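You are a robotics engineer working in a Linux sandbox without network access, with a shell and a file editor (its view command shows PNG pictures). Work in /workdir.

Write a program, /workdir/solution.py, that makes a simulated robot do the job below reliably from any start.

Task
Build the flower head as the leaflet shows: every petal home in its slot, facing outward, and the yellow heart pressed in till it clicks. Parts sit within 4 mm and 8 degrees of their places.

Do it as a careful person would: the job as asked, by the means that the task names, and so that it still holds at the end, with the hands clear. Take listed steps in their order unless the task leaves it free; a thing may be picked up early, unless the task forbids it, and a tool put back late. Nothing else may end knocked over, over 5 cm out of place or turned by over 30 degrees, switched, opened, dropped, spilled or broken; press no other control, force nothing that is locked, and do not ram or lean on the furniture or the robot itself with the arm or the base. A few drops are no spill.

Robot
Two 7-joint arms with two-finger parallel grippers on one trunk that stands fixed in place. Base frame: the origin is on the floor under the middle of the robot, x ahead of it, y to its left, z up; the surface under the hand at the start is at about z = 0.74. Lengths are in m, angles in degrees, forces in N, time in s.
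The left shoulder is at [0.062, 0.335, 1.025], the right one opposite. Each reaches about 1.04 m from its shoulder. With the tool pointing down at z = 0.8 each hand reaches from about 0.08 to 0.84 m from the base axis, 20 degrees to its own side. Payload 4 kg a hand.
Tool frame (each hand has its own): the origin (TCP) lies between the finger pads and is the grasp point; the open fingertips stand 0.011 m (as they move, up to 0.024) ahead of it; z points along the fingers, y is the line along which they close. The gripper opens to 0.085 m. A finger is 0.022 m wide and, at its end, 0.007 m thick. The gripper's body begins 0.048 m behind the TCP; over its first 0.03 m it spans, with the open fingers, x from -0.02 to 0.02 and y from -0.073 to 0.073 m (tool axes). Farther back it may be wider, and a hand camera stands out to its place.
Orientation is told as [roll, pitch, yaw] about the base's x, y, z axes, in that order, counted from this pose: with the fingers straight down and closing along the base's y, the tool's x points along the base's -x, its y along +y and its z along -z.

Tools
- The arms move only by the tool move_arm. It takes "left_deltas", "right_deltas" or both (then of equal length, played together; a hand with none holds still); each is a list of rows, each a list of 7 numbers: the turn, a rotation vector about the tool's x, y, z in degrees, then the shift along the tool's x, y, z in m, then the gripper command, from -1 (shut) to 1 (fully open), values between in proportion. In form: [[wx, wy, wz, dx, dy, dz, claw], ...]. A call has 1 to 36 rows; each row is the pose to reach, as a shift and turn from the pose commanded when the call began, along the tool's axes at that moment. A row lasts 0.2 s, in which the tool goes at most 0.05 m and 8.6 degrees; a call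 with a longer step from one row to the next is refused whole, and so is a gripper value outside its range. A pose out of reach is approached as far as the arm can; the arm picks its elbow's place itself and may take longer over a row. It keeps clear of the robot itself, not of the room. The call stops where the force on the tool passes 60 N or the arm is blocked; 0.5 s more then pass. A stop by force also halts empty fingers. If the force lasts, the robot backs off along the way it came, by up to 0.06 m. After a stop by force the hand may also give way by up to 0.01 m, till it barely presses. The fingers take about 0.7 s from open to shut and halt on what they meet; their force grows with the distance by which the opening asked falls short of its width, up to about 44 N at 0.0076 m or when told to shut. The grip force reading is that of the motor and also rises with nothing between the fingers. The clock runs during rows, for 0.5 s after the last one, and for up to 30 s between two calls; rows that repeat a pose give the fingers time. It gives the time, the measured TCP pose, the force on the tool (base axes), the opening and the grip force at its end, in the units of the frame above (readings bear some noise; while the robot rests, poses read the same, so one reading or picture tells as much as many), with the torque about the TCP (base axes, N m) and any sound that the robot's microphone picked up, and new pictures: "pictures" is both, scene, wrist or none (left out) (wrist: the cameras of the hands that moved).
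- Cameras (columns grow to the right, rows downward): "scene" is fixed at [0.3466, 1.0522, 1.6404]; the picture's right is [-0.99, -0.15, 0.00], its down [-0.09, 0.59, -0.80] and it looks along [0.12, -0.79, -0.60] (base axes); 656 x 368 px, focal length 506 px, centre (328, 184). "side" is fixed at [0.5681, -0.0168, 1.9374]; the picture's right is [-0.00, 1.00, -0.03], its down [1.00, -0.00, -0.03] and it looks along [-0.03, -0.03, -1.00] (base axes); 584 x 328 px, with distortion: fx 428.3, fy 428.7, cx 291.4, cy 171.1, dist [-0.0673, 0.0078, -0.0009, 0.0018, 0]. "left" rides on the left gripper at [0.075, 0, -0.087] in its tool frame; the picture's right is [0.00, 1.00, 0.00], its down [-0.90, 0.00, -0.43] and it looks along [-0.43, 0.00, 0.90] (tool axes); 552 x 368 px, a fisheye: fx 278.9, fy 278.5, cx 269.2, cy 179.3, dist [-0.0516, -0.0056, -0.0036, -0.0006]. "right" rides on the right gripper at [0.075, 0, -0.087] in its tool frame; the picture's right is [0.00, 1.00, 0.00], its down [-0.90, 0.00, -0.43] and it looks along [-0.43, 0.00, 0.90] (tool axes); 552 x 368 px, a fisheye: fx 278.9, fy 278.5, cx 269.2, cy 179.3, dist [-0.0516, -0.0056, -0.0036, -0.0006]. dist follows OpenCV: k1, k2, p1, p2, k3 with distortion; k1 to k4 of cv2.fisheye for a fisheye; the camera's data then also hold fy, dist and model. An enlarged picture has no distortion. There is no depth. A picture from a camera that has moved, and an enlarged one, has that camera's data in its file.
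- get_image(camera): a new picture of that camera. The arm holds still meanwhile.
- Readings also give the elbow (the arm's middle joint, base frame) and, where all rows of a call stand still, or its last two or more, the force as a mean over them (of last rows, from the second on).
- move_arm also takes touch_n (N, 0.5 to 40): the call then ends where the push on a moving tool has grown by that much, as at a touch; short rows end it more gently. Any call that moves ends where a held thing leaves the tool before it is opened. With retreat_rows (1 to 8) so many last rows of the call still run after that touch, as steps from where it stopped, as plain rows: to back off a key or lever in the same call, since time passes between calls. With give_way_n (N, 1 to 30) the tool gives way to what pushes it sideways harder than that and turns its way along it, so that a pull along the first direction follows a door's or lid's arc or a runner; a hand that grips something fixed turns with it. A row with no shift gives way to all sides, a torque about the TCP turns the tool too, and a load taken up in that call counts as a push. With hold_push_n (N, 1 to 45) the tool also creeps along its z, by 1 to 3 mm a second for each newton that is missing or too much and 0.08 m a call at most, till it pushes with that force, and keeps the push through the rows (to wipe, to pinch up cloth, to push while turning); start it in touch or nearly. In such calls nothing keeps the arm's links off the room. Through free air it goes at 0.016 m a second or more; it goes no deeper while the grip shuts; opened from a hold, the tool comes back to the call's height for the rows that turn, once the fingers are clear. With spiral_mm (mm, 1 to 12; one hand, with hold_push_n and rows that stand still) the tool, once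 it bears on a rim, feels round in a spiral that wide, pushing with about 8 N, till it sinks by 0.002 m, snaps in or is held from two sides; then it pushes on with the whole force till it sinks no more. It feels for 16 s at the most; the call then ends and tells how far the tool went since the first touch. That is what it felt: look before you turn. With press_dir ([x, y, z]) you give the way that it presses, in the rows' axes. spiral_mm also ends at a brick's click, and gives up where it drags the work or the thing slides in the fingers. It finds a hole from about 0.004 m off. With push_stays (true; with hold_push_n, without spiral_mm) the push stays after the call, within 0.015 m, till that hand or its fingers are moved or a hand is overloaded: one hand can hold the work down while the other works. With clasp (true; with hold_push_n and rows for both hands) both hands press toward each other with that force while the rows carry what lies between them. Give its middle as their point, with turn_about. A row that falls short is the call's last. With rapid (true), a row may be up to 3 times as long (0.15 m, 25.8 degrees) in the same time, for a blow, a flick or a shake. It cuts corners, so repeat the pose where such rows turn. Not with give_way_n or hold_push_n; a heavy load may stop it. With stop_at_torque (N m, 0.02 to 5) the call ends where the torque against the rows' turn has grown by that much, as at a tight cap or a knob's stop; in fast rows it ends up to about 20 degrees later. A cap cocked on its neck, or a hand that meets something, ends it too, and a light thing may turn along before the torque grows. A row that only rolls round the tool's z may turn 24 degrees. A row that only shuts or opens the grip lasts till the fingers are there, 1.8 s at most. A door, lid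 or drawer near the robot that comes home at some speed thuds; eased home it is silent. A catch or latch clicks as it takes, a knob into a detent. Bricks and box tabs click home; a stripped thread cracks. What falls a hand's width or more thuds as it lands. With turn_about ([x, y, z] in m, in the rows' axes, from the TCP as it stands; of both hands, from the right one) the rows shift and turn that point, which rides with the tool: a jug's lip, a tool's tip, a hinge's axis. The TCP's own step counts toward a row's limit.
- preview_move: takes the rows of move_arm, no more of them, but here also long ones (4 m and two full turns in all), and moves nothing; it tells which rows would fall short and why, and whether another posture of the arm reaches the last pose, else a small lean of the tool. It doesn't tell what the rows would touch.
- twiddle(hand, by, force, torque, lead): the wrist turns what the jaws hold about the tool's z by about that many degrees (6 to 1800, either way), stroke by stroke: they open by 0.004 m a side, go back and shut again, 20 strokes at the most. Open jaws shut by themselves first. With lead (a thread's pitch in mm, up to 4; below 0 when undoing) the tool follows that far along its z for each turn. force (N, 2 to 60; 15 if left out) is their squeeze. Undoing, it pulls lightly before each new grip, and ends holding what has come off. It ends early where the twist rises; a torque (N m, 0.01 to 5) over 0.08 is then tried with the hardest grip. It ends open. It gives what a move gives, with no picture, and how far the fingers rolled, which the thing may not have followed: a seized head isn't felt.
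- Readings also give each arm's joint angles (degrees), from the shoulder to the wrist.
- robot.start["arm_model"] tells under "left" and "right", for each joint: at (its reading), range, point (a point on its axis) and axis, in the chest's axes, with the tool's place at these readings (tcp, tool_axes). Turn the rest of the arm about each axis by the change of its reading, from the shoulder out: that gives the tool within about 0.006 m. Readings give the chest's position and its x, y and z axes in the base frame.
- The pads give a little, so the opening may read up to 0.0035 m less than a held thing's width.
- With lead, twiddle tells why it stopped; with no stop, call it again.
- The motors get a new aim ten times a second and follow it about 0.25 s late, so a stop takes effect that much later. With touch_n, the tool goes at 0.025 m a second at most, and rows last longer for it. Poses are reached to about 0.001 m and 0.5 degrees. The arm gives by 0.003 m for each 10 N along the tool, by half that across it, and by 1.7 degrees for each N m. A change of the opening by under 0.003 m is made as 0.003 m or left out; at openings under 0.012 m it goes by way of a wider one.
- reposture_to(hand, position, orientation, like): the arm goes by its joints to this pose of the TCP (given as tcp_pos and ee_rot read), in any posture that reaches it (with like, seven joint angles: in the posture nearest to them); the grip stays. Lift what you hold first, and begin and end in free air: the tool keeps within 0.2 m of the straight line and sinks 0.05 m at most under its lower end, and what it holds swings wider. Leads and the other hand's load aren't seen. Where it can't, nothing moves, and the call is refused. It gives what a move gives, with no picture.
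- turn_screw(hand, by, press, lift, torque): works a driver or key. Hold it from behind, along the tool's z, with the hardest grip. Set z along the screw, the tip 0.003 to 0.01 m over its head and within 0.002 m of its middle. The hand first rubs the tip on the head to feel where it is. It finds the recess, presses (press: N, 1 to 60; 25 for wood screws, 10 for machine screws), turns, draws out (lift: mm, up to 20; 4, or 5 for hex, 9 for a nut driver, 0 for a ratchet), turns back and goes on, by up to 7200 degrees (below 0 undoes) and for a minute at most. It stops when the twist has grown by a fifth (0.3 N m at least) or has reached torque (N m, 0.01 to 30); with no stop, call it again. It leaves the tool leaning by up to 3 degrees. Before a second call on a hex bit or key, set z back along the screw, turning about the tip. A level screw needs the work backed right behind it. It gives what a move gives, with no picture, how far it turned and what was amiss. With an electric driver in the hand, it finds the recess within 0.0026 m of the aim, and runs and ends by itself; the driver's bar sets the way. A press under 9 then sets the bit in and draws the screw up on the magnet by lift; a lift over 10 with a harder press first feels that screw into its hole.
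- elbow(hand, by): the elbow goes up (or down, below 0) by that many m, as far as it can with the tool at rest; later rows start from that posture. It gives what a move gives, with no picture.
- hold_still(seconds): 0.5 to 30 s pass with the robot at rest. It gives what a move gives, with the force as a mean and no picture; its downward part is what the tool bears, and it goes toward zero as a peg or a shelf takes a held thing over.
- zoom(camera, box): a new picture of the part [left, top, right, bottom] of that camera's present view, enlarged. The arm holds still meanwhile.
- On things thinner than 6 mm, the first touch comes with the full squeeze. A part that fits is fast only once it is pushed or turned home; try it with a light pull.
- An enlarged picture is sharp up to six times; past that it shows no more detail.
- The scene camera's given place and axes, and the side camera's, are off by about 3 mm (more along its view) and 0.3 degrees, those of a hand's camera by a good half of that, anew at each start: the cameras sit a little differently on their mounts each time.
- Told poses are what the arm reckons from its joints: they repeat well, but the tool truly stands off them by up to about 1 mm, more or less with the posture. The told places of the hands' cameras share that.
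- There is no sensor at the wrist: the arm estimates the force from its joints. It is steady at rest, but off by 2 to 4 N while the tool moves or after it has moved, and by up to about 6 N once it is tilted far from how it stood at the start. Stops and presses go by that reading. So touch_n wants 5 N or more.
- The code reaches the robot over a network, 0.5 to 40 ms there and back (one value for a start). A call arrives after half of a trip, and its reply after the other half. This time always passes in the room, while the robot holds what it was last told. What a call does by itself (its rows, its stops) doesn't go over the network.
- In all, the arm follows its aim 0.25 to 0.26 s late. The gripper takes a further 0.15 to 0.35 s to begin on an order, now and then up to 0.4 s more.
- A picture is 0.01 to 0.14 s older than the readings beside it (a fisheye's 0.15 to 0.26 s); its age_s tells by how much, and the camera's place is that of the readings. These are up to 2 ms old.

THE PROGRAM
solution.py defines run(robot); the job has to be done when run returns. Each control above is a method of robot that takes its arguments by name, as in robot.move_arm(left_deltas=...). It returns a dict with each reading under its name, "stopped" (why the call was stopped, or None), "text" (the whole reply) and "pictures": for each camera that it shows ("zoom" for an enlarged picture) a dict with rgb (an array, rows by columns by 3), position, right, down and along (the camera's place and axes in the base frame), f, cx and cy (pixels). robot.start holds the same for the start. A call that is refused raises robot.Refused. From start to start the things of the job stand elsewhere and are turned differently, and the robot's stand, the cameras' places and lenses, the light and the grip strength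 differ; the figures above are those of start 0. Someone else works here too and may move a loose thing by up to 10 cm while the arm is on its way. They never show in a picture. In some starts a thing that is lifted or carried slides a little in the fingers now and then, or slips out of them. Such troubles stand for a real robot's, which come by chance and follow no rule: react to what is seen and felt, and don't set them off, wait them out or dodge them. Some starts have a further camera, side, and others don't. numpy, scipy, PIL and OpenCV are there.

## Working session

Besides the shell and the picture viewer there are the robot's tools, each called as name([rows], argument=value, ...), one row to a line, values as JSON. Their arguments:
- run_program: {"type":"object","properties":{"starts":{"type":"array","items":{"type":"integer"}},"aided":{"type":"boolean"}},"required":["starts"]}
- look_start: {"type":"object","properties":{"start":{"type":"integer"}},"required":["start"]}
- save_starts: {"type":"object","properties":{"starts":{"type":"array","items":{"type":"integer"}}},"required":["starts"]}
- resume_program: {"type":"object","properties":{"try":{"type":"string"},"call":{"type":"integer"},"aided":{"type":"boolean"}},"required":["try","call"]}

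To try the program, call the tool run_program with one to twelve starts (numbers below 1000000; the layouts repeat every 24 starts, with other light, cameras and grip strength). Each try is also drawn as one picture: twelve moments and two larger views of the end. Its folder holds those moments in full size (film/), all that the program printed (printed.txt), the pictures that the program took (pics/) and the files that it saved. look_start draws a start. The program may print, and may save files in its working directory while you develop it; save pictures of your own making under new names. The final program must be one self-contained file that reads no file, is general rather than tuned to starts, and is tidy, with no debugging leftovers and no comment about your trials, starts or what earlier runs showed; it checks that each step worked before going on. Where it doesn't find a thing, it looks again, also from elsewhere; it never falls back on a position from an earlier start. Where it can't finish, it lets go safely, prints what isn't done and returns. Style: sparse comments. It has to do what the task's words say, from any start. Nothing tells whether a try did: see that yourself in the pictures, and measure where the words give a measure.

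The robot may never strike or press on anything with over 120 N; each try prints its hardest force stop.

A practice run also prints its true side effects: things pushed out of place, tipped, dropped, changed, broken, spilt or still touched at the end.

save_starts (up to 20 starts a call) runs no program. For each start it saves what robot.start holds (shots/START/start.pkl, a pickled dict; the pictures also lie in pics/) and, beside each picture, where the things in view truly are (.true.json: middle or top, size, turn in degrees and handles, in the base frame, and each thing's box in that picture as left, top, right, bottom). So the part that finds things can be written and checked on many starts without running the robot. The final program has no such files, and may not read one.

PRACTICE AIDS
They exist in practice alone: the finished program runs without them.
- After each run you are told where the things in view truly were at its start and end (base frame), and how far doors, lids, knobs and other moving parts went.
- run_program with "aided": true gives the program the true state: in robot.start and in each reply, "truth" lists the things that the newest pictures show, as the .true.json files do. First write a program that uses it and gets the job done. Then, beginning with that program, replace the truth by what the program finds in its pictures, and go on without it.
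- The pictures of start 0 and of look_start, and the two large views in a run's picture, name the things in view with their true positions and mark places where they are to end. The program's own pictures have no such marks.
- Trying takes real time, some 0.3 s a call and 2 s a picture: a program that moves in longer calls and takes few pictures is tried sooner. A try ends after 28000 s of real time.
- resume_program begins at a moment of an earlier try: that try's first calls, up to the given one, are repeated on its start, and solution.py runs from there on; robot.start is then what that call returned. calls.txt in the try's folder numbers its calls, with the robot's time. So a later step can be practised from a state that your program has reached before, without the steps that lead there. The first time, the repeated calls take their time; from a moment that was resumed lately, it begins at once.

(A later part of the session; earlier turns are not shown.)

```bash
cd /workdir; cat src/a_shapes.py src/c_world.py
```

```text
"""Builds the flower head: large, medium and small petals into the hub, then the heart."""
from collections import Counter
from contextlib import suppress
from copy import copy
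from dataclasses import dataclass, replace
from functools import cache, cached_property
from itertools import product

import cv2
import numpy as np
from numpy.linalg import inv, norm
from scipy.ndimage import distance_transform_edt, gaussian_filter1d, uniform_filter
from scipy.spatial import cKDTree
from scipy.spatial.transform import Rotation

MM = 0.001
UP = np.array([0.0, 0.0, 1.0])
TABLE_Z, BOARD_Z = 0.74, 0.749
HUB, LARGE, MEDIUM, SMALL, HEART = -1, 0, 1, 2, 3
NAMES = ("large petal", "medium petal", "small petal", "heart")

# Per kind of part: number of seats, their radius, height over the hub's foot and first bearing.
RINGS = ((7, 0.058, 0.0755, 0), (6, 0.041, 0.0815, 30), (5, 0.024, 0.0875, 0), (1, 0, 0.0875, 0))

# A petal's origin is its shoulder; z runs up the block, x toward the blade. In tenths of a mm.
BLADE_OUTLINES = (
    """69,-38,82 105,-55,108 138,-93,136 168,-134,161 193,-176,185 216,-220,209 238,-263,231
    259,-307,254 280,-350,276 304,-378,297 344,-395,320 385,-413,340 426,-431,353 467,-449,358
    493,-432,355 521,-416,354 551,-400,353 579,-382,353 606,-364,353 625,-347,353 643,-329,353
    661,-294,352 677,-258,347 700,-240,344 722,-222,341 741,-201,335 754,-184,330 766,-150,320
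    763,-124,313 762,-105,310 767,-76,307 792,-41,310 797,-21,313 802,-2,317 793,34,323
    780,53,326 768,71,328 763,108,330 768,145,328 756,181,325 729,213,323 705,233,322
    680,254,323 664,290,331 646,325,344 628,344,351 609,362,357 583,379,362 557,396,367
    529,412,368 500,428,370 471,447,372 437,433,365 403,418,353 371,404,337 339,391,319
    308,378,299 283,346,277 255,293,248 229,239,219 201,186,191 171,136,163 140,93,136
    106,54,108 69,36,81""",
    """44,-33,124 81,-53,167 102,-84,201 120,-117,232 138,-155,263 154,-194,295 169,-234,327
    183,-274,358 199,-312,390 230,-332,424 268,-351,459 309,-373,491 351,-395,513 394,-373,519
    437,-351,529 482,-323,539 498,-308,543 515,-293,547 533,-262,549 549,-229,547 582,-204,552
    600,-186,551 619,-164,549 630,-133,540 627,-101,530 632,-68,527 642,-53,531 653,-37,537
    660,-19,541 664,-1,546 656,32,550 633,64,548 628,97,549 632,130,550 626,147,547 619,164,543
    594,193,535 572,210,530 550,228,524 535,260,530 518,290,539 501,306,543 484,322,545
    455,340,545 429,356,544 393,374,537 354,394,531 311,372,501 270,351,467 232,332,429
    202,312,394 183,267,355 166,220,317 148,174,279 128,128,242 105,87,204 83,53,169 58,35,133""",
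    """65,-50,164 80,-75,201 92,-104,236 102,-135,273 110,-169,313 116,-204,355 122,-238,397
    139,-253,436 161,-267,480 184,-283,520 211,-301,557 257,-278,581 302,-254,609 334,-227,629
    349,-204,635 363,-178,638 393,-155,653 415,-129,658 424,-106,653 425,-59,638 444,-28,658
    450,-3,669 444,23,670 428,48,662 424,72,661 426,99,663 417,124,654 395,149,636 365,173,615
    341,218,623 326,233,623 310,247,621 277,266,609 246,281,593 216,298,576 189,281,535
    165,265,490 143,251,445 125,237,403 120,207,364 114,176,326 107,144,288 97,113,250 84,80,209
    67,50,167""",
)
BLADE_RIBS = ("30,0,60 210,0,162 397,0,245 593,0,300 800,0,315",
              "30,0,110 173,0,250 324,0,368 486,0,469 662,0,545",
              "30,0,90 117,0,232 216,0,387 326,0,533 448,0,668")
LYING_PITCH, SEATED_PITCH = (31, 47, 64, 80.6), (2.2, 2.2, 3.2, 0)


# ---------------------------------------------------------------- geometry

def shift(x=0.0, y=0.0, z=0.0):
    pose = np.eye(4)
    pose[:3, 3] = x, y, z
    return pose


def turn(axes, *degrees):
    pose = np.eye(4)
    pose[:3, :3] = Rotation.from_euler(axes, [degrees], degrees=True).as_matrix()[0]
    return pose


def apply(pose, points):
    return np.asarray(points) @ pose[:3, :3].T + pose[:3, 3]


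def moved(pose, offset, twist=(0, 0, 0)):
    """The pose shifted, and turned about its own origin, along the base's axes."""
    out = pose.copy()
    out[:3, 3] += offset
    out[:3, :3] = Rotation.from_rotvec(twist).as_matrix() @ pose[:3, :3]
    return out


def difference(start, end):
    """Shift and rotation vector from one pose to another, along the base's axes."""
    twist = Rotation.from_matrix(end[:3, :3] @ start[:3, :3].T).as_rotvec()
    return np.r_[end[:3, 3] - start[:3, 3], twist]


def apart(a, b):
    delta = difference(a, b)
    return norm(delta[:3]), np.degrees(norm(delta[3:]))


def unit(vectors):
    return vectors / np.maximum(norm(vectors, axis=-1, keepdims=True), 1e-12)


def grid(*axes):
    return np.stack(np.meshgrid(*axes, indexing="ij"), -1)


def thin(points, cell):
    keys = np.round(points / cell).astype(np.int64) @ [1, 1 << 16, 1 << 32]
    return points[np.unique(keys, return_index=True)[1]]


def skin(mesh, spacing):
    """Points spread over a surface that is given as rows of vertices."""
    for axis in (0, 1):
        mesh = np.moveaxis(mesh, axis, 0)
        strips = [np.linspace(a, b, int(norm(b - a, axis=1).max() / spacing) + 2)
                  for a, b in zip(mesh, mesh[1:])]
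        mesh = np.moveaxis(np.concatenate(strips), 0, axis)
    return thin(mesh.reshape(-1, 3), spacing)


def circle(radius, z, count=24):
    angle = np.arange(count) * 2 * np.pi / count
    return np.c_[radius * np.cos(angle), radius * np.sin(angle), np.full(count, z)]


def rectangle(half_x, half_y, z):
    return np.array([[1, 1, 1], [-1, 1, 1], [-1, -1, 1], [1, -1, 1]]) * [half_x, half_y, z]


def seat(kind, index):
    count, radius, height, bearing = RINGS[kind]
    return turn("z", bearing + 360 * index / count) @ shift(radius, 0, height)


class Shape:
    """Convex cells for drawing, edges for fitting and a point cloud for clearance checks."""

    def __init__(self, kind, spacing=2.5 * MM):
        self.kind, self.spacing = kind, spacing
        self.cells = []
        self.edges = np.zeros((0, 5, 3))  # two ends, two face normals, the way into the body
        self.edge_colours = np.zeros(0, str)
        self.cloud = np.zeros((0, 3))

    def add_edges(self, colour, *columns):
        rows = np.stack(np.broadcast_arrays(*columns), -2).reshape(-1, 5, 3)
        self.edges = np.concatenate([self.edges, rows])
        self.edge_colours = np.r_[self.edge_colours, [colour] * len(rows)]

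    def add_solid(self, rings, colour, sharp=True):
        rings = np.array(rings) * MM
        ahead = np.roll(rings, -1, 1)
        self.cells.append((colour, rings.reshape(-1, 3)))
        closed = np.concatenate([rings[:1] * [0, 0, 1], rings, rings[-1:] * [0, 0, 1]])
        closed = np.concatenate([closed, closed[:, :1]], 1)
        self.cloud = np.r_[self.cloud, skin(closed, self.spacing)]
        if sharp:
            sides = unit(np.cross(ahead[:-1] - rings[:-1], rings[1:] - rings[:-1]))
            cap = np.broadcast_to(UP, rings[:1].shape)
            below, above = np.concatenate([-cap, sides]), np.concatenate([sides, cap])
            behind = np.roll(sides, 1, 1)
            self.add_edges(colour, rings, ahead, below, above, -below - above)
            self.add_edges(colour, rings[:-1], rings[1:], sides, behind, -sides - behind)

    def add_opening(self, place, outline):
        outline = apply(place, outline * MM)
        ahead = np.roll(outline, -1, 0)
        self.add_edges("green", outline, ahead, UP, -UP, np.cross(ahead - outline, UP))


def table_of(text):
    return np.array([row.split(",") for row in text.split()], float) * 0.1 * MM


def petal_shape(kind):
    shape = Shape(kind)
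    half = 7 - kind
    shape.add_solid([rectangle(3.1, 6.4, 0), rectangle(3.1, 6.4, 19.9)], "petal")
    shape.add_solid([rectangle(1.3, half - 1.3, -16), rectangle(2.5, half, -13),
                     rectangle(2.5, half, 0)], "petal")
    outline, rib = table_of(BLADE_OUTLINES[kind]), table_of(BLADE_RIBS[kind])
    outline = np.r_[[rib[0] - [0, 3 * MM, 0]], outline, [rib[0] + [0, 3 * MM, 0]]]
    axis = unit(rib[-1] - rib[0])
    spine = np.stack([np.interp(outline @ axis, rib @ axis, column) for column in rib.T], 1)
    halfway = spine + (outline - spine) * [0.33, 0.5, 0.33]
    mesh = np.stack([spine, halfway, outline])
    for row, i in product(range(2), range(len(outline) - 1)):
        shape.cells.append(("petal", mesh[row:row + 2, i:i + 2].reshape(4, 3)))
    rim, inward = outline[1:-1], (halfway - outline)[1:-1]
    shape.add_edges("petal", rim[:-1], rim[1:], UP, -UP, inward[:-1] + inward[1:])
    blade = skin(mesh, shape.spacing)
    shape.cloud = np.r_[shape.cloud, blade]
    shape.middle = blade.mean(0)
    root = rib[0] + (rib[1] - rib[0]) * 1.5 * MM / (rib[1, 0] - rib[0, 0]) + [0, 6.4 * MM, 0]
    flare = outline[outline[:, 1] > 0][-8 + kind // 2]
    ends = np.array([flare, [*flare[:2], rib[1, 2]]])
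    neck = skin(np.array([[root, root + 2 * MM * UP], ends[::-1]]), MM)
    shape.neck = np.r_[neck, neck * [1, -1, 1]]  # a wedge that would slide out of the pads
    inside = thin(shape.cloud[shape.cloud[:, 2] > 0], 9 * MM)
    around = rim + 5 * MM * unit(rim - shape.middle)
    shape.probes = [("petal", inside, 1.0), ("petal", thin(around[4:-4], 6 * MM), -0.7)]
    return shape


def heart_shape():
    """The origin is the shoulder between pin and neck; z runs toward the head."""
    shape = Shape(HEART)
    shape.add_solid([circle(4.2, -13.8), circle(4.9, -11.8), circle(4.9, 0)], "green")
    shape.add_solid([circle(7.9, 0), circle(7.9, 22)], "green")
    stem = thin(shape.cloud, 6 * MM)
    shape.add_solid([circle(18, 22), circle(19.3, 34)], "yellow")
    shape.add_solid([circle(19.3, 33), circle(20.5, 42), circle(21, 51)], "yellow", sharp=False)
    shape.middle = np.array([0, 0, 35 * MM])
    head = np.concatenate([circle(12, z, 8) for z in (25, 35, 45)]) * MM
    shape.probes = [("yellow", head, 0.6), ("green", stem * [0.5, 0.5, 1], 0.4)]
    return shape


def hub_shape():
    shape = Shape(HUB, 4 * MM)
    for radius, low, high in ((67, 0, 75.5), (49, 75.5, 81.5), (32, 81.5, 87.5)):
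        shape.add_solid([circle(radius, low), circle(radius, high)], "green", sharp=False)
    for kind in (LARGE, MEDIUM, SMALL):
        for index in range(RINGS[kind][0]):
            shape.add_opening(seat(kind, index), rectangle(3.8, 8.3 - kind, 0))
    shape.add_opening(seat(HEART, 0), circle(6.15, 0, 12))
    shape.middle = np.array([0, 0, RINGS[MEDIUM][2]])
    return shape


SHAPES = [petal_shape(LARGE), petal_shape(MEDIUM), petal_shape(SMALL), heart_shape(), hub_shape()]


@dataclass(eq=False)
class Thing:
    kind: int
    pose: np.ndarray
    sunk: bool = False  # its tang or pin is hidden in a slot
    held: bool = False
    cleared: bool = False  # it lies where the flower won't shut it in

    @property
    def shape(self):
        return SHAPES[self.kind]

    @property
    def middle(self):
        return apply(self.pose, self.shape.middle)

    @property
    def cloud(self):
        return apply(self.pose, self.shape.cloud)


@cache
def gripper_boxes(opening):
    """Centres, half sizes and axes of boxes round the gripper, in the tool frame."""
    pad = opening / MM / 2
    lean = np.arcsin((pad - 5.7) / 57.5)
    joint = np.array([pad + 7.5, 57.5 * np.cos(lean) - 77.5])
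    tip, crank = joint[1] + 44.5, np.radians(40.1) - lean
    knuckle = np.array([30.6 + 31.5 * np.cos(crank) + 3.7 * np.sin(crank),
                        -83.5 + 31.5 * np.sin(crank) - 3.7 * np.cos(crank)])
    bars = [((pad + 3.75, tip), (pad + 3.75, tip - 38), 3.75, 11),
            ((pad + 7, tip - 19), (pad + 7, joint[1] - 6), 6.5, 8),
            (joint + [0, 5], (13.2, -77.5), 6, 19.5), (joint + [0, -1], joint + [23, -7], 7, 13.5),
            (joint + [18, -2], knuckle, 6, 13.5), (knuckle + [5, 0], (30.6, -83.5), 7, 13)]
    boxes = []
    for (a, b, thick, wide), side in product(bars, (1, -1)):
        a, b = np.multiply(a, [side, 1]), np.multiply(b, [side, 1])
        y, z = unit(b - a)
        boxes.append((np.r_[0, (a + b) / 2], (wide, thick, norm(b - a) / 2),
                      [[1, 0, 0], [0, z, y], [0, -y, z]]))
    level = np.eye(3)
    boxes += [((0, 0, -80), (30, 42, 15), level), ((0, 0, -120), (38, 38, 25), level),
              ((81.4, 0, -100.5), (16, 16, 15), turn("y", -25.4)[:3, :3]),
              ((55, 0, -112), (20, 8, 5), level), ((-45, 0, -102), (12, 16, 14), level),
              ((12, 0, -160), (58, 46, 15), level), ((0, 0, -250), (46, 46, 105), level)]
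    centres, halves, axes = (np.array(column, float) for column in zip(*boxes))
    return centres * MM, halves * MM, axes


@cache
def box_points(opening, steps):
    centres, halves, axes = gripper_boxes(opening)
    lattice = grid(*[np.linspace(-1, 1, steps)] * 3).reshape(-1, 3)
    return centres[:, None] + (lattice * halves[:, None]) @ axes.transpose(0, 2, 1)


# ---------------------------------------------------------------- finding things

BOARD_HALF = np.array([0.1825, 0.4425])
STAND_HEIGHT, BRINK = 0.0165, 0.14
STANDS = np.array([  # on the board, from its middle (mm): petals' stands, then the heart's
    *product((-112, 1, 114), (324, 418)), (114, 230), *product((26, 126), (-179, -268, -357)),
    *product((-61,), (-191, -271, -351)), (-136, -231), (-136, -311), (-100, 204)]) * MM
STAND_KINDS = np.repeat((LARGE, MEDIUM, SMALL, HEART), [ring[0] for ring in RINGS]).tolist()
LEAFLET_HALF_WIDTH, LEAFLET_LENGTH, LEAFLET_LEAN = 0.21, 0.308, 30
LEAFLET_DRAWINGS = (("green", 152, 210, 32), ("petal", 50, 205, 36), ("petal", -50, 205, 38),
                    ("petal", -151, 205, 38), ("petal", 151, 68, 35), ("petal", 26, 85, 48),
                    ("petal", -126, 72, 47))
AREA_X, AREA_Y = (0.17, 1.0), (-0.7, 0.7)


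def agreement(views, images, points, least=1):
    """The mean of the images at these points, over the views that see them."""
    total, count = np.zeros((2, *points.shape[:-1]), np.float32)
    for view, image in zip(views, images):
        pixels = view.project(points)
        seen = sample(view.clear, pixels)
        total += seen * sample(image, pixels)
        count += seen
    return total / np.maximum(count, least)


def climb(score, start, steps, rounds=4):
    """Grid search round the best so far, with ever finer steps."""
    best = np.array(start, float)
    pattern = grid(*[np.arange(-2, 3)] * len(best)).reshape(-1, len(best))
    for n in range(rounds):
        options = best + pattern * steps / 2 ** n
        scores = score(options)
        best = options[scores.argmax()]
    return best, scores.max()


def placed(options, points):
    """The points, for each option of x, y and bearing in degrees."""
    angle = np.radians(options[:, 2:])
    x, y, z = points.T
    return np.stack([options[:, :1] + x * np.cos(angle) - y * np.sin(angle),
                     options[:, 1:2] + x * np.sin(angle) + y * np.cos(angle), z + 0 * angle], -1)


def probe_score(views, probes, options):
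    return sum(weight * agreement(views, [v.masks[colour] for v in views],
                                  placed(options, points)).mean(1)
< truncated lines 336-441 >
... :2]) - BOARD_HALF).max(-1)

    def brink(self, points):
        """How far the points lie in the strip along the board's front, where the table ends."""
        return np.maximum(0, BRINK - BOARD_HALF[0] - apply(inv(self.board), points)[..., 0])

    def floor(self, points):
        return np.where(self.off_board(points) < 2 * MM, BOARD_Z, TABLE_Z)

    def stand_places(self):
        return apply(self.board, np.c_[STANDS, np.full(len(STANDS), STAND_HEIGHT)])

    def fixed_cloud(self):
        if self.board is None:
            return self.clutter
        stand = skin(np.array([rectangle(half, half * 0.66, z)[[0, 1, 2, 3, 0]] for half, z in (
            (0.016, 0), (0.016, STAND_HEIGHT), (0, STAND_HEIGHT))]), 3 * MM)
        ring = skin(np.array([circle(radius, z) for radius, z in (
            (0.0145, 0), (0.0145, STAND_HEIGHT), (0, STAND_HEIGHT))]), 3 * MM)
        pieces = [(ring if n == len(STANDS) else stand) + [x, y, 0]
                  for n, (x, y) in enumerate(STANDS, 1)]
        corners = rectangle(*BOARD_HALF, 0)
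        pieces.append(np.linspace(corners, np.roll(corners, 1, 0), 200).reshape(-1, 3))
        pieces = [apply(self.board, np.concatenate(pieces)), self.clutter]
        if self.leaflet is not None:
            half = LEAFLET_HALF_WIDTH + 0.012
            face = grid([-0.008], np.arange(-half, half + MM, 0.012),
                        np.linspace(0.01, LEAFLET_LENGTH + 0.012, 28)).reshape(-1, 3)
            face = apply(self.leaflet, face)
            sides = [face[rows] * [1, 1, share] + UP * TABLE_Z * (1 - share)
                     for rows in (slice(28), slice(-28, None)) for share in np.arange(0, 1, 0.06)]
            pieces += [face, *sides]
        return np.concatenate(pieces)

    def hide_leaflet(self, views):
        if self.leaflet is None:
            return
        face = grid([0], np.linspace(-1, 1, 9) * (LEAFLET_HALF_WIDTH - 0.01),
                    np.linspace(0.015, LEAFLET_LENGTH, 7))[0]
        for view in views:
            mask, points = np.zeros(view.size, np.uint8), apply(self.leaflet, face)
            ahead = (points - view.eye) @ view.camera[:3, 2] > 0.02
            pixels = view.project(points)
            for i, j in product(range(8), range(6)):
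                if ahead[i:i + 2, j:j + 2].all():
                    fill(mask, pixels[i:i + 2, j:j + 2].reshape(4, 2))
            view.clear &= 1 - mask

    def place_hub(self, pose):
        for thing in self.seated.values():
            thing.pose = pose @ inv(self.hub.pose) @ thing.pose
        self.hub.pose = pose

    def match_hub(self, views, others, leeway, reaches, **options):
        """The hub's pose by its slots and by the petals that were seated last, and its merit."""
        hub, seated = replace(self.hub), list(self.seated.values())
        riders = [thing for thing in seated if thing.kind < HEART][-7:]
        match = fit(hub, views, [*seated, *others], leeway, reaches, riders=riders, **options)
        return hub.pose, match

    def fit_hub(self, views, others=(), mount=None):
        """Refines the hub's pose; False, with nothing changed, where it isn't there."""
        pose, match = self.match_hub(views, others, (5, 5, 0.3, 0.1, 0.1, 2), (5, 3, 2, 1, 1),
                                     mount=mount)
        if match.support > 0.55:
            self.place_hub(pose)
        return match.support > 0.55

    def find_hub(self, views):
        top = RINGS[SMALL][2] + BOARD_Z
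        plane = grid(np.arange(*AREA_X, 0.003), np.arange(*AREA_Y, 0.003), [top])[:, :, 0]
        green = agreement(views, [v.masks["green"] for v in views], plane, min(2, len(views)))
        green = cv2.GaussianBlur(green, (0, 0), 4 if self.seated else 12)
        probes = []
        for kind in (LARGE, MEDIUM, SMALL, HEART):
            free = [seat(kind, index) for index in self.free_seats(kind)]
            if free:
                rims = [apply(pose, circle(9.5 * MM, BOARD_Z, 4) @ turn("z", 45)[:3, :3])
                        for pose in free]
                slots = [apply(pose, [[0, y * MM, BOARD_Z] for y in (-4, 0, 4)]) for pose in free]
                probes += [("green", np.concatenate(slots), -1), ("green", np.concatenate(rims), 1),
                           ("petal", np.concatenate(slots), -1)]
        for (kind, index), thing in self.seated.items():
            probes += [(colour, apply(seat(kind, index), points[::3]) + UP * BOARD_Z, weight / 3)
                       for colour, points, weight in thing.shape.probes]
        probes = [(colour, np.concatenate([p for c, p, w in probes if (c, w) == (colour, weight)]),
                   weight * sum((c, w) == (colour, weight) for c, _, w in probes))
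                  for colour, weight in dict.fromkeys((c, w) for c, _, w in probes)]
        found = []
        for _ in range(3):
            seed = plane.reshape(-1, 3)[green.argmax()]
            green[norm(plane - seed, axis=2) < 0.03] = 0
            near = [view for view in views if view.sees(seed)]
            near = sorted(near, key=lambda view: -unit(view.eye - seed)[2])[:3]
            if not near:
                break
            steps = np.arange(-0.012, 0.0121, 0.004)
            options = grid(seed[0] + steps, seed[1] + steps, np.arange(0, 360, 4)).reshape(-1, 3)
            for start in options[np.argsort(-probe_score(near, probes, options))[:3]]:
                found.append(climb(lambda o: probe_score(near, probes, o), start,
                                   (0.002, 0.002, 2), 2))
        before = self.hub
        for (x, y, bearing), _ in sorted(found, key=lambda entry: -entry[1])[:3]:
            self.hub = self.hub or Thing(HUB, np.eye(4))
            was = self.hub.pose
            self.place_hub(shift(x, y, BOARD_Z) @ turn("z", bearing))
            if self.fit_hub(best_views(views, self.hub.middle)):
                return True
            self.place_hub(was)
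        self.hub = before
        return False

    def evidence(self, views, colour, known, kinds):
        """1 where the colour shows unexplained, 0.5 where a known thing may hide it.

        Where only one kind is sought, its shade also counts on top of the rings under it."""
        images = []
        for view in views:
            hidden = grow(view.cover([t for t in known if t.kind != HUB]), 1)
            if len(kinds) == 1:
                others = [t for t in known if t.kind >= kinds[0] or t in self.loose]
                hidden &= grow(view.cover(others), 1) | (view.shades != kinds[0])
            shown = view.masks[colour].astype(np.float32)
            shown[(view.draw(self.hub) > 0) & (shown == 0)] = 0.3
            images.append(np.where(hidden, np.float32(0.5), shown))
        return images

    def guesses(self, views, seed, kinds, known, unusual):
        """The likeliest poses of a part whose middle lies near the seed."""
        step = np.array([3, 3, 4]) * MM
        base = float(self.floor(seed))
        levels = [base] if seed[2] < BOARD_Z + 0.075 else np.arange(-0.045, 0, 0.012) + seed[2]
        low = np.r_[seed[:2] - 36 * step[:2], levels[0] - 2 * step[2]]
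        space = low + grid(np.arange(73), np.arange(73), np.arange(40)) * step
        strides = np.array([73 * 40, 40, 1])
        colours = {colour for kind in kinds for colour, _, _ in SHAPES[kind].probes}
        fields = {colour: agreement(views, self.evidence(views, colour, known, kinds), space)
                  for colour in colours}
        nudges = grid(np.arange(-6, 7, 2), np.arange(-6, 7, 2), [0]).reshape(-1, 3)
        bearings = np.c_[np.tile(seed[:2], (24, 1)), np.arange(24) * 15]
        found = []
        for kind, level in product(kinds, levels):
            for attitude in attitudes(kind, unusual):
                pose = shift(z=level) @ resting(kind, attitude)
                scores = 0
                for colour, points, weight in SHAPES[kind].probes:
                    cells = np.rint((placed(bearings, apply(pose, points)) - low) / step) @ strides
                    cells = cells.astype(int)[:, None] + (nudges @ strides)[:, None]
                    scores = scores + weight * fields[colour].take(cells, mode="clip").mean(2)
                best = scores.max(1)
                peaks = np.flatnonzero((best >= np.roll(best, 1)) & (best >= np.roll(best, -1)))
                for n in peaks[np.argsort(-best[peaks])[:2]]:
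                    x, y = seed[:2] + (nudges[scores[n].argmax()] * step)[:2]
                    found.append((best[n], Thing(kind, shift(x, y) @ turn("z", 15 * n) @ pose)))
        return [thing for _, thing in sorted(found, key=lambda entry: -entry[0])]

    def in_slot(self, thing):
        slots = [self.seat_pose(thing.kind, index)[:3, 3] for index in self.free_seats(thing.kind)]
        gap = norm(np.array([*self.stand_places(), *slots]) - thing.pose[:3, 3], axis=1).min()
        return thing.pose[2, 2] > 0.95 and gap < 0.012

    def fit_part(self, thing, views, others, reaches, leeway=(10, 10, 6, 15, 15, 15)):
        """Refines a part's pose and tells how well the pictures bear it out, from 0 to 1."""
        thing.sunk = thing.sunk or self.in_slot(thing)
        match = fit(thing, views, others, leeway, reaches)
        if thing.kind == HEART:
            x, y, z = thing.pose[:3, 2]
            thing.pose = shift(*thing.pose[:3, 3]) @ turn(
                "ZY", *np.degrees([np.arctan2(y, x), np.arccos(np.clip(z, -1, 1))]))
        if match.count < 20 or min(thing.pose[2, 3], thing.middle[2] + 0.01) < TABLE_Z - 3 * MM:
            return 0.0
        return match.support * filled(thing, views, others) ** 2

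    def identify(self, views, seed, kinds, known):
        near = [t for t in known if norm(t.middle - seed) < 0.25]
        views = best_views(views, seed, near)[:4]
        best, best_score = None, 0.45
        for unusual in (False, True) if views else ():
            for thing in self.guesses(views, seed, kinds, near, unusual)[:8]:
                score = self.fit_part(thing, views, near, (9, 7, 5, 3, 2, 2))
                lift = thing.cloud[:, 2].min() - TABLE_Z
                if self.off_board(thing.middle) > 0.06 and lift > 0.015:
                    continue  # nothing there for it to lie on
                if score > best_score and thing.kind != HEART:
                    pale = paleness(thing, views)
                    score *= 1 - 0.4 * ((pale > PALENESS[1]) != (thing.kind == SMALL))
                if score > best_score:
                    best, best_score = thing, score
                if best_score > 0.85:
                    return best
            if best_score > 0.7:
                break
        return best

    def find_parts(self, views):
        """Lists the loose parts anew; returns the places of unexplained colour near the board."""
        self.loose, unexplained = [], []
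        for kind, place in zip(STAND_KINDS, self.stand_places()):
            pose = moved(self.board @ turn("ZY", -90, 2.5), place - self.board[:3, 3])
            thing = Thing(kind, pose, True)
            near = best_views(views, thing.middle)
            if near and filled(thing, near, self.things) > 0.6 and self.fit_part(
                    thing, near, self.things, (5, 3, 2, 2), (4, 4, 2, 3, 3, 3)) > 0.6:
                self.loose.append(thing)
        step = 0.005
        space = grid(np.arange(*AREA_X, step), np.arange(*AREA_Y, step),
                     np.arange(0.757, 0.93, 0.014))
        from_hub = norm(space[..., :2] - self.hub.pose[:2, 3], axis=-1)
        usable = (space[..., 2] < 0.835) | (from_hub < 0.15)
        pixels = [np.rint(view.project(space[usable])).astype(np.int16) for view in views]
        seen = np.array([sample(view.clear, at) for view, at in zip(views, pixels)])
        for kinds in ([HEART], [LARGE, MEDIUM, SMALL], [MEDIUM], [SMALL]):
            colour, tried = SHAPES[kinds[0]].probes[0][0], np.zeros(space.shape[:2], bool)
            for _ in range(40):
                if len(kinds) == 1 and kinds[0] not in self.missing():
                    break
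                images = self.evidence(views, colour, self.things, kinds)
                values = np.array([sample(image, at) for image, at in zip(images, pixels)]) * seen
                fresh = (values == 1).sum(0)
                field = np.zeros(usable.shape, np.float32)
                field[usable] = fresh * (fresh >= 2) * (values.sum(0) >= 0.62 * seen.sum(0)) * (
                    ((values == 0) & seen).sum(0) <= 0.2 * seen.sum(0))
                depth = distance_transform_edt(field.max(2) > 0) * ~tried
                if depth.max() * step < 0.011:
                    break
                depth += cv2.GaussianBlur(depth, (0, 0), 2)
                i, j = np.unravel_index(np.argmax(depth * ~tried), depth.shape)
                column = field[max(i - 3, 0):i + 4, max(j - 3, 0):j + 4].sum((0, 1))
                seed = space[i, j, column.argmax()]
                tried |= norm(space[:, :, 0, :2] - seed[:2], axis=2) < 0.02
                thing = self.identify(views, seed, kinds, self.things)
                if thing:
                    self.loose.append(thing)
                else:
                    unexplained.append((seed, kinds))
        for thing in list(self.loose):
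            near = best_views(views, thing.middle)
            if self.fit_part(thing, near, self.others(thing), (3, 2, 2)) < 0.4:
                self.loose.remove(thing)
                unexplained.append((thing.middle, [thing.kind]))
        self.settle_board()
        return sorted(((place, kinds) for place, kinds in unexplained
                       if self.off_board(place) < (0.1 if place[2] < BOARD_Z + 0.04 else 0)),
                      key=lambda entry: max(0, self.off_board(entry[0])))

    def settle_board(self):
        """Standing petals show more exactly than the board's edges where the stands are."""
        feet = np.array([t.pose[:3, 3] for t in self.loose if t.sunk and t.kind != HEART])
        if len(feet) < 4:
            return
        for _ in range(2):
            stands = self.stand_places()
            misses = feet - stands[norm(feet[:, None] - stands, axis=2).argmin(1)]
            arms = np.cross(UP, feet - misses - self.board[:3, 3])
            rows = np.c_[np.tile(np.eye(2), (len(feet), 1)), arms[:, :2].ravel()]
            x, y, angle = np.linalg.solve(rows.T @ rows + 0.01 * np.eye(3),
                                          rows.T @ misses[:, :2].ravel())
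            self.board = moved(self.board, (x, y, 0), angle * UP)

    def find_clutter(self, views):
        space = grid(np.arange(AREA_X[0], 1.1, 0.01), np.arange(-0.85, 0.75, 0.01),
                     np.arange(0.775, 1.04, 0.012))
        images = [grow(view.masks["petal"] | view.masks["green"], 2)
                  & (1 - grow(view.cover(self.things), 5)) for view in views]
        solid = agreement(views, images, space, 3) > 0.85
        solid = np.maximum.accumulate(solid[..., ::-1], 2)[..., ::-1]
        self.clutter = space[solid]
```

```bash
cd /workdir; cat src/d_arms.py src/f_rig.py
```

```text
# ---------------------------------------------------------------- arms

UPPER_ARM, FOREARM, HAND = 0.4208, 0.3143, 0.3095
JOINT_LOW = np.array([-175, -126, -175, 2, -175, -117, -175.0])
JOINT_HIGH = np.array([175, 126, 175, 145, 175, 117, 175.0])
DOWN = turn("y", 180)
CAMERA = shift(0.075, 0, -0.087) @ turn("YZ", -25.42, 90)
PLANNING, RUNNING = 1.2, 0.5  # how much margin is asked of a posture
OPEN, FINGERTIP = 0.085, 0.0235
HAND_BALLS = np.array([[0, 0, -0.015, 0.05], [0, 0, -0.07, 0.075], [0.08, 0, -0.1, 0.03],
                       [0.012, 0, -0.15, 0.07], [0, 0, -0.21, 0.05], [0, 0, -0.26, 0.05]])
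POSTS = np.array([[x, y, z, 0.05]
                  for x, y, top in ((0.06, 0.33, 1), (0.06, -0.33, 1), (-0.03, 0, 2))
                  for z in np.arange(0.72, top, 0.05)])


def zyz(axes):
    return np.degrees(np.c_[np.arctan2(axes[:, 1, 2], axes[:, 0, 2]),
                            np.arccos(np.clip(axes[:, 2, 2], -1, 1)),
                            np.arctan2(axes[:, 2, 1], -axes[:, 2, 0])])


def ball_gap(a, b):
    return (norm(a[:, None, :3] - b[:, :3], axis=2) - a[:, 3:] - b[:, 3]).min()


class Arm:
    """Kinematics and present state of one arm."""

    def __init__(self, name, start):
        self.name, self.side = name, 1 if name == "left" else -1
        self.shoulder = np.array([0.06, 0.33 * self.side, 1.025])
        self.signs = np.array([-self.side, 1, self.side, 1, self.side, 1, self.side])
        self.lens, self.mount = start["pictures"][name], np.eye(4)
        self.read(start)
        self.aim, self.opening = self.tool, OPEN
        self.held = self.grip = None

    def read(self, reply):
        keys = "tcp_pos", "ee_rot", "joint angles", "grip_width", "gripper_force"
        position, angles, joints, self.width, self.squeeze = (
            reply[f"{self.name}_{key}"] for key in keys)
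        self.tool = shift(*position) @ turn("xyz", *angles) @ DOWN
        self.joints = np.array(joints)

    def forward(self, joints):
        """The tool's pose, and balls (x, y, z, radius) round the links and the hand."""
        angles = joints * self.signs
        upper = turn("ZYZ", *angles[:3])
        fore = upper @ turn("y", angles[3])
        tool = fore @ turn("ZYZ", *angles[4:6], angles[6] + 180)
        elbow = self.shoulder + UPPER_ARM * upper[:3, 2]
        wrist = elbow + FOREARM * fore[:3, 2]
        tool[:3, 3] = wrist + HAND * tool[:3, 2]
        links = np.r_[np.linspace(self.shoulder, elbow, 8)[3:-1], np.linspace(elbow, wrist, 7)]
        return tool, np.r_[np.c_[links, np.full(len(links), 0.058)],
                           np.c_[apply(tool, HAND_BALLS[:, :3]), HAND_BALLS[:, 3]]]

    def postures(self, tool, care):
        """Joint angles all round the elbow's circle, each with a cost; None out of reach."""
        wrist = tool[:3, 3] - HAND * tool[:3, 2]
        span = norm(wrist - self.shoulder)
        if not 0.26 < span < UPPER_ARM + FOREARM - 0.012 * care:
            return None
        axis = (wrist - self.shoulder) / span
        along = (span ** 2 + UPPER_ARM ** 2 - FOREARM ** 2) / (2 * span)
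        up = unit(UP - axis * axis[2])
        swivel = np.radians(np.arange(-70, 71, 7))[:, None]
        upper = along * axis + np.sqrt(UPPER_ARM ** 2 - along ** 2) * (
            np.cos(swivel) * up + np.sin(swivel) * np.cross(up, axis))
        upper, fore = upper / UPPER_ARM, (span * axis - upper) / FOREARM
        hinge = unit(np.cross(upper, fore))
        first = zyz(np.stack([np.cross(hinge, upper), hinge, upper], 2))
        last = zyz(np.stack([np.cross(hinge, fore), hinge, fore], 1) @ tool[:3, :3] * [-1, -1, 1])
        bend = np.degrees(np.arccos((upper * fore).sum(1)))
        joints = np.concatenate([np.c_[shoulder, bend, last]
                                 for shoulder in (first, first * [1, -1, 1] + [180, 0, 180])])
        joints = (joints * self.signs + 180) % 360 - 180
        margin = np.minimum(joints - JOINT_LOW, JOINT_HIGH - joints)
        cost = ((np.maximum(0, 22 - margin) ** 2).sum(1) / 150 + np.tile(swivel[:, 0], 2) ** 2 / 2
                + np.maximum(0, 18 - np.abs(joints[:, [1, 5]])).sum(1) / 12
                + (np.abs(joints[:, [0, 2, 4]] / 130) ** 4).sum(1) + 0.3 * (joints[:, 1] < 0)
                + np.maximum(0, span - 0.7) * 40)
        return joints, np.where(margin.min(1) < 6 * care, np.inf, cost)

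    def nearest(self, tool, joints):
        """The posture for that pose that lies nearest to those joint angles."""
        options = self.postures(tool, RUNNING)
        if options is None or options[1].min() == np.inf:
            return None
        return options[0][np.argmin(options[1] + np.abs(options[0] - joints).max(1) / 10)]

    def body(self, joints):
        """Balls round the arm and what it holds."""
        tool, balls = self.forward(joints)
        if self.held is None:
            return balls
        middle = apply(tool @ inv(self.grip.settled), self.held.shape.middle)
        return np.r_[balls, [[*middle, 0.055]]]

    def reach(self, *tools, care=RUNNING):
        """Cost and joint angles of the posture at the first pose that serves all the poses."""
        options = [self.postures(tool, care) for tool in tools]
        if any(option is None for option in options):
            return np.inf, None
        joints = options[0][0]
        costs = np.max([np.where(np.abs(q - joints).max(1) < 50 + 10 / care, c, np.inf)
                        for q, c in options], 0)
        costs += 4 * max(0, -self.side * tools[0][1, 3] - 0.12)
        for best in np.argsort(costs + np.abs(joints - self.joints)[:, :6].max(1) / 300)[:5:2]:
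            if costs[best] < np.inf and all(
                    ball_gap(self.forward(q[best])[1], POSTS) > 0.015 + 0.02 * care
                    for q, _ in options):
                return costs[best], joints[best]
        return np.inf, None


def gaps(tool, opening, cloud, offsets=np.zeros((1, 3)), enough=0.008):
    """The room between gripper and points, for each shift of the tool along its own axes."""
    centres, halves, axes = gripper_boxes(opening)
    low, high = offsets.min(0), offsets.max(0)
    local = (cloud - tool[:3, 3]) @ tool[:3, :3]
    local = local[((local > low - [0.06, 0.095, 0.36] - enough)
                   & (local < high + [0.105, 0.095, 0.025] + enough)).all(1)]
    room = np.full(len(offsets), enough)
    for centre, half, frame in zip(centres, halves, axes) if len(local) else ():
        points, shifts = (local - centre) @ frame, offsets @ frame
        points = points[((points > shifts.min(0) - half - enough)
                         & (points < shifts.max(0) + half + enough)).all(1)]
        if len(points):
            outside = np.maximum.reduce([np.abs(points[:, k] - shifts[:, k:k + 1]) - half[k]
                                         for k in range(3)])
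            room = np.minimum(room, outside.min(1))
    return room


def swept_gaps(tool, opening, cloud, offsets, way):
    """The least room along a way of further shifts."""
    return np.min([gaps(tool, opening, cloud, offsets + step) for step in way], 0)


def floor_gaps(world, tool, opening, offsets):
    corners = box_points(opening, 2).reshape(-1, 3)
    points = apply(tool, corners + offsets[:, None])
    return (points[..., 2] - world.floor(points)).min(1)


def tightness(room, least=1 * MM):
    lack = np.maximum(0, least + 3.5 * MM - room)
    return np.where(room < least, np.inf, (lack / (2.5 * MM)) ** 2)


def tilt(tool):
    return np.degrees(np.arccos(np.clip(-tool[2, 2], -1, 1)))


def raised(tool, height):
    return moved(tool, height * UP)


def backed(tool, distance):
    return tool @ shift(z=-distance)


def facing(target, bearing, elevation, distance, off_axis, spin=0):
    """The tool pose whose camera sees the target from there, off_axis degrees below its axis."""
    line = shift(*target) @ turn("ZYZ", bearing, 90 - elevation, spin) @ shift(z=distance)
    return line @ turn("y", -off_axis) @ DOWN @ turn("z", 180) @ shift(*-CAMERA[:3, 3])


# ---------------------------------------------------------------- moving and looking

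TRAVEL_LEVELS = (0.93, 1.0, 1.06, 1.12)


class Setback(Exception):
    """A step didn't go as planned, so the table has to be looked at anew."""


class NoWay(Setback):
    """A hand can't get where it should; nothing on the table has changed."""


def upright(x, y, z, lean=0, bearing=0):
    """A tool pose with the camera on the far side and the fingers leaning forward."""
    return shift(x, y, z) @ turn("ZYZ", bearing, -lean, 180) @ DOWN


def at_least(tool, level):
    return raised(tool, max(0, level - tool[2, 3]))


def routes(arm, goal, then):
    """Lists of poses with postures: straight up, across by the joints, to above the goal."""
    home = np.array([0.4, 0.27 * arm.side, 0])
    for pull, level in product((0, 0.3, 1), TRAVEL_LEVELS):
        heights = (*np.arange(level, 0.88, -0.02), 0)
        ups = ((pose := at_least(arm.aim, z), arm.nearest(pose, arm.joints)) for z in heights)
        overs = ((pose := at_least(goal, z), arm.reach(pose, goal, *then)[1]) for z in heights)
        route = [next((stop for stop in stops if stop[1] is not None), None)
                 for stops in (ups, overs)]
        route[0] = route[0] or (arm.aim, arm.joints)
        if route[1] is None:
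            return
        for n, (pose, joints) in enumerate(route[:] if pull else (), 1):
            via = at_least(moved(pose, (home - pose[:3, 3]) * [pull, pull, 0]), level + 0.03)
            route.insert(n, (via, arm.nearest(via, joints)))
        yield [stop for stop in route if stop[1] is not None]


class Rig:
    """The robot's moves and pictures, with the state of its arms kept up to date."""

    def __init__(self, robot):
        self.robot, self.world = robot, World()
        self.arms = [Arm(name, robot.start) for name in ("left", "right")]
        self.clicked = False

    def partner(self, arm):
        return self.arms[arm is self.arms[0]]

    def read(self, arm, reply, aim):
        self.clicked |= any(sound in str(reply.get("heard")) for sound in ("snap", "click"))
        for each in self.arms:
            each.read(reply)
        arm.aim = arm.tool if reply["stopped"] else aim
        if arm.held and arm.opening == 0 and arm.width < 0.3 * arm.grip.width:
            arm.held = None
            raise Setback("a part slipped out of the fingers")
        return reply["stopped"]

    def move(self, arm, *goals, step=0.04, rest=0, **options):
        """Goes straight from goal to goal; tells why it was stopped, if it was."""
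        poses = []
        for start, goal in zip((arm.aim, *goals), goals):
            delta = difference(start, goal)
            count = int(max(norm(delta[:3]) / step, np.degrees(norm(delta[3:])) / 7) + 1)
            poses += [moved(start, *np.split(delta * (n + 1) / count, 2)) for n in range(count)]
        poses += poses[-1:] * rest
        for first in range(0, len(poses), 24):
            chunk = poses[first:first + 24]
            deltas = [difference(np.eye(4), inv(arm.aim) @ pose) for pose in chunk]
            rows = [[*np.degrees(d[3:]).tolist(), *d[:3].tolist(), 2 * arm.opening / OPEN - 1]
                    for d in deltas]
            reply = self.robot.move_arm(**{f"{arm.name}_deltas": rows}, **options)
            if self.read(arm, reply, chunk[-1]):
                return reply["stopped"]
        return None

    def glide(self, arm, *goals, **options):
        """A move through free air, which has to arrive."""
        stopped = self.move(arm, *goals, **options)
        distance, angle = apart(arm.tool, goals[-1])
        if stopped or distance > 6 * MM or angle > 4:
            raise Setback(f"the {arm.name} hand didn't arrive: {stopped or 'out of reach'}")

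    def fingers(self, arm, opening):
        """Opens or shuts the fingers, and waits till they are there or bear on something."""
        arm.opening = float(opening)
        for _ in range(3):
            self.move(arm, arm.aim)
            if abs(arm.width - opening) < 1.5 * MM or (arm.width > opening and arm.squeeze > 10):
                return

    def trim(self, arm, goal):
        """A short move that also takes out what the arm has fallen short of its aim."""
        arm.aim = arm.tool
        self.glide(arm, goal, step=0.01)

    def view(self, arm, picture):
        partner = self.partner(arm)
        links = partner.forward(partner.joints)[1][:-len(HAND_BALLS), :3]
        return View(picture, arm.mount, [(a.tool, round(a.width, 3)) for a in self.arms], links)

    def look(self, arm, points=None):
        """A picture from that hand's camera, enlarged round the points if any are given."""
        if points is None:
            picture = self.robot.get_image(camera=arm.name)["pictures"][arm.name]
        else:
            axes = dict(zip(("right", "down", "along", "position"), (arm.tool @ CAMERA)[:3].T))
            lens = View({**arm.lens, **axes}, arm.mount)
            pixels, limits = lens.project(points), np.array(lens.size[::-1])
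            size = np.clip(np.ptp(pixels, axis=0).max() + 24, 92, limits.min())
            corner = np.clip((pixels.min(0) + pixels.max(0) - size) / 2, 0, limits - size)
            box = np.r_[corner, corner + size].tolist()
            picture = self.robot.zoom(camera=arm.name, box=box)["pictures"]["zoom"]
        return self.view(arm, picture)

    def obstacles(self):
        clouds = [self.world.fixed_cloud(), *(thing.cloud for thing in self.world.things)]
        return cKDTree(thin(np.concatenate(clouds), 0.008))

    def travel(self, arm, goal, *then, patient=True, opening=None):
        """Brings the tool to the goal in a posture that also suits the poses after it."""
        partner, obstacles = self.partner(arm), self.obstacles()
        for attempt in range(1 + patient):
            if attempt:
                self.park(partner)
            avoid = partner.body(partner.joints)
            for route in routes(arm, goal, then):
                postures = np.array([joints for _, joints in route])
                ahead = [arm.nearest(pose, postures[-1]) for pose in (goal, *then)]
                postures = np.r_[postures, ahead[:1]]
                way = np.array([arm.body(q) for a, b in zip(postures, postures[1:])
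                                for q in np.linspace(a, b, int(np.abs(b - a).max() / 4) + 2)])
                room = obstacles.query(way[..., :3])[0] - way[..., 3]
                needed = np.clip(room[[0, -1 if then else 0]].min(0) - 0.003, -0.01, 0.012)
                if ball_gap(np.concatenate([*way, *map(arm.body, ahead)]), avoid) < 0.025:
                    if patient and not attempt:
                        break
                elif (room > needed).all() and self.follow(arm, route):
                    if opening and not arm.held and opening != arm.opening:
                        self.fingers(arm, opening)
                    return self.glide(arm, goal, rest=1)
        raise NoWay(f"no way for the {arm.name} hand")

    def follow(self, arm, route):
        if apart(route[0][0], arm.aim)[0] > 5 * MM:
            self.glide(arm, route[0][0])
        return all(self.swing(arm, pose, joints) for pose, joints in route[1:])

    def swing(self, arm, pose, joints, splits=3):
        """Goes to that posture by the joints, in shorter legs where the way bends or is refused."""
        postures = np.linspace(arm.joints, joints, 5)
        way = np.array([arm.forward(posture)[0] for posture in postures])
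        bend = way[:, :3, 3] - np.linspace(way[0, :3, 3], way[-1, :3, 3], 5)
        if not splits or (norm(bend, axis=1).max() < 0.15 and bend[:, 2].min() > -0.04):
            angles = Rotation.from_matrix((pose @ DOWN)[:3, :3]).as_euler("xyz", degrees=True)
            with suppress(self.robot.Refused):
                reply = self.robot.reposture_to(hand=arm.name, position=pose[:3, 3].tolist(),
                                                orientation=angles.tolist(), like=joints.tolist())
                if self.read(arm, reply, pose):
                    raise Setback(f"the {arm.name} hand was stopped: {reply['stopped']}")
                return True
        return (splits > 0 and self.swing(arm, way[2], postures[2], splits - 1)
                and self.swing(arm, pose, joints, splits - 1))

    def park(self, arm):
        place = upright(0.25, 0.56 * arm.side, 1.08, 0, 40 * arm.side)
        if apart(arm.aim, place)[0] > 0.01:
            self.travel(arm, place, patient=False)
```

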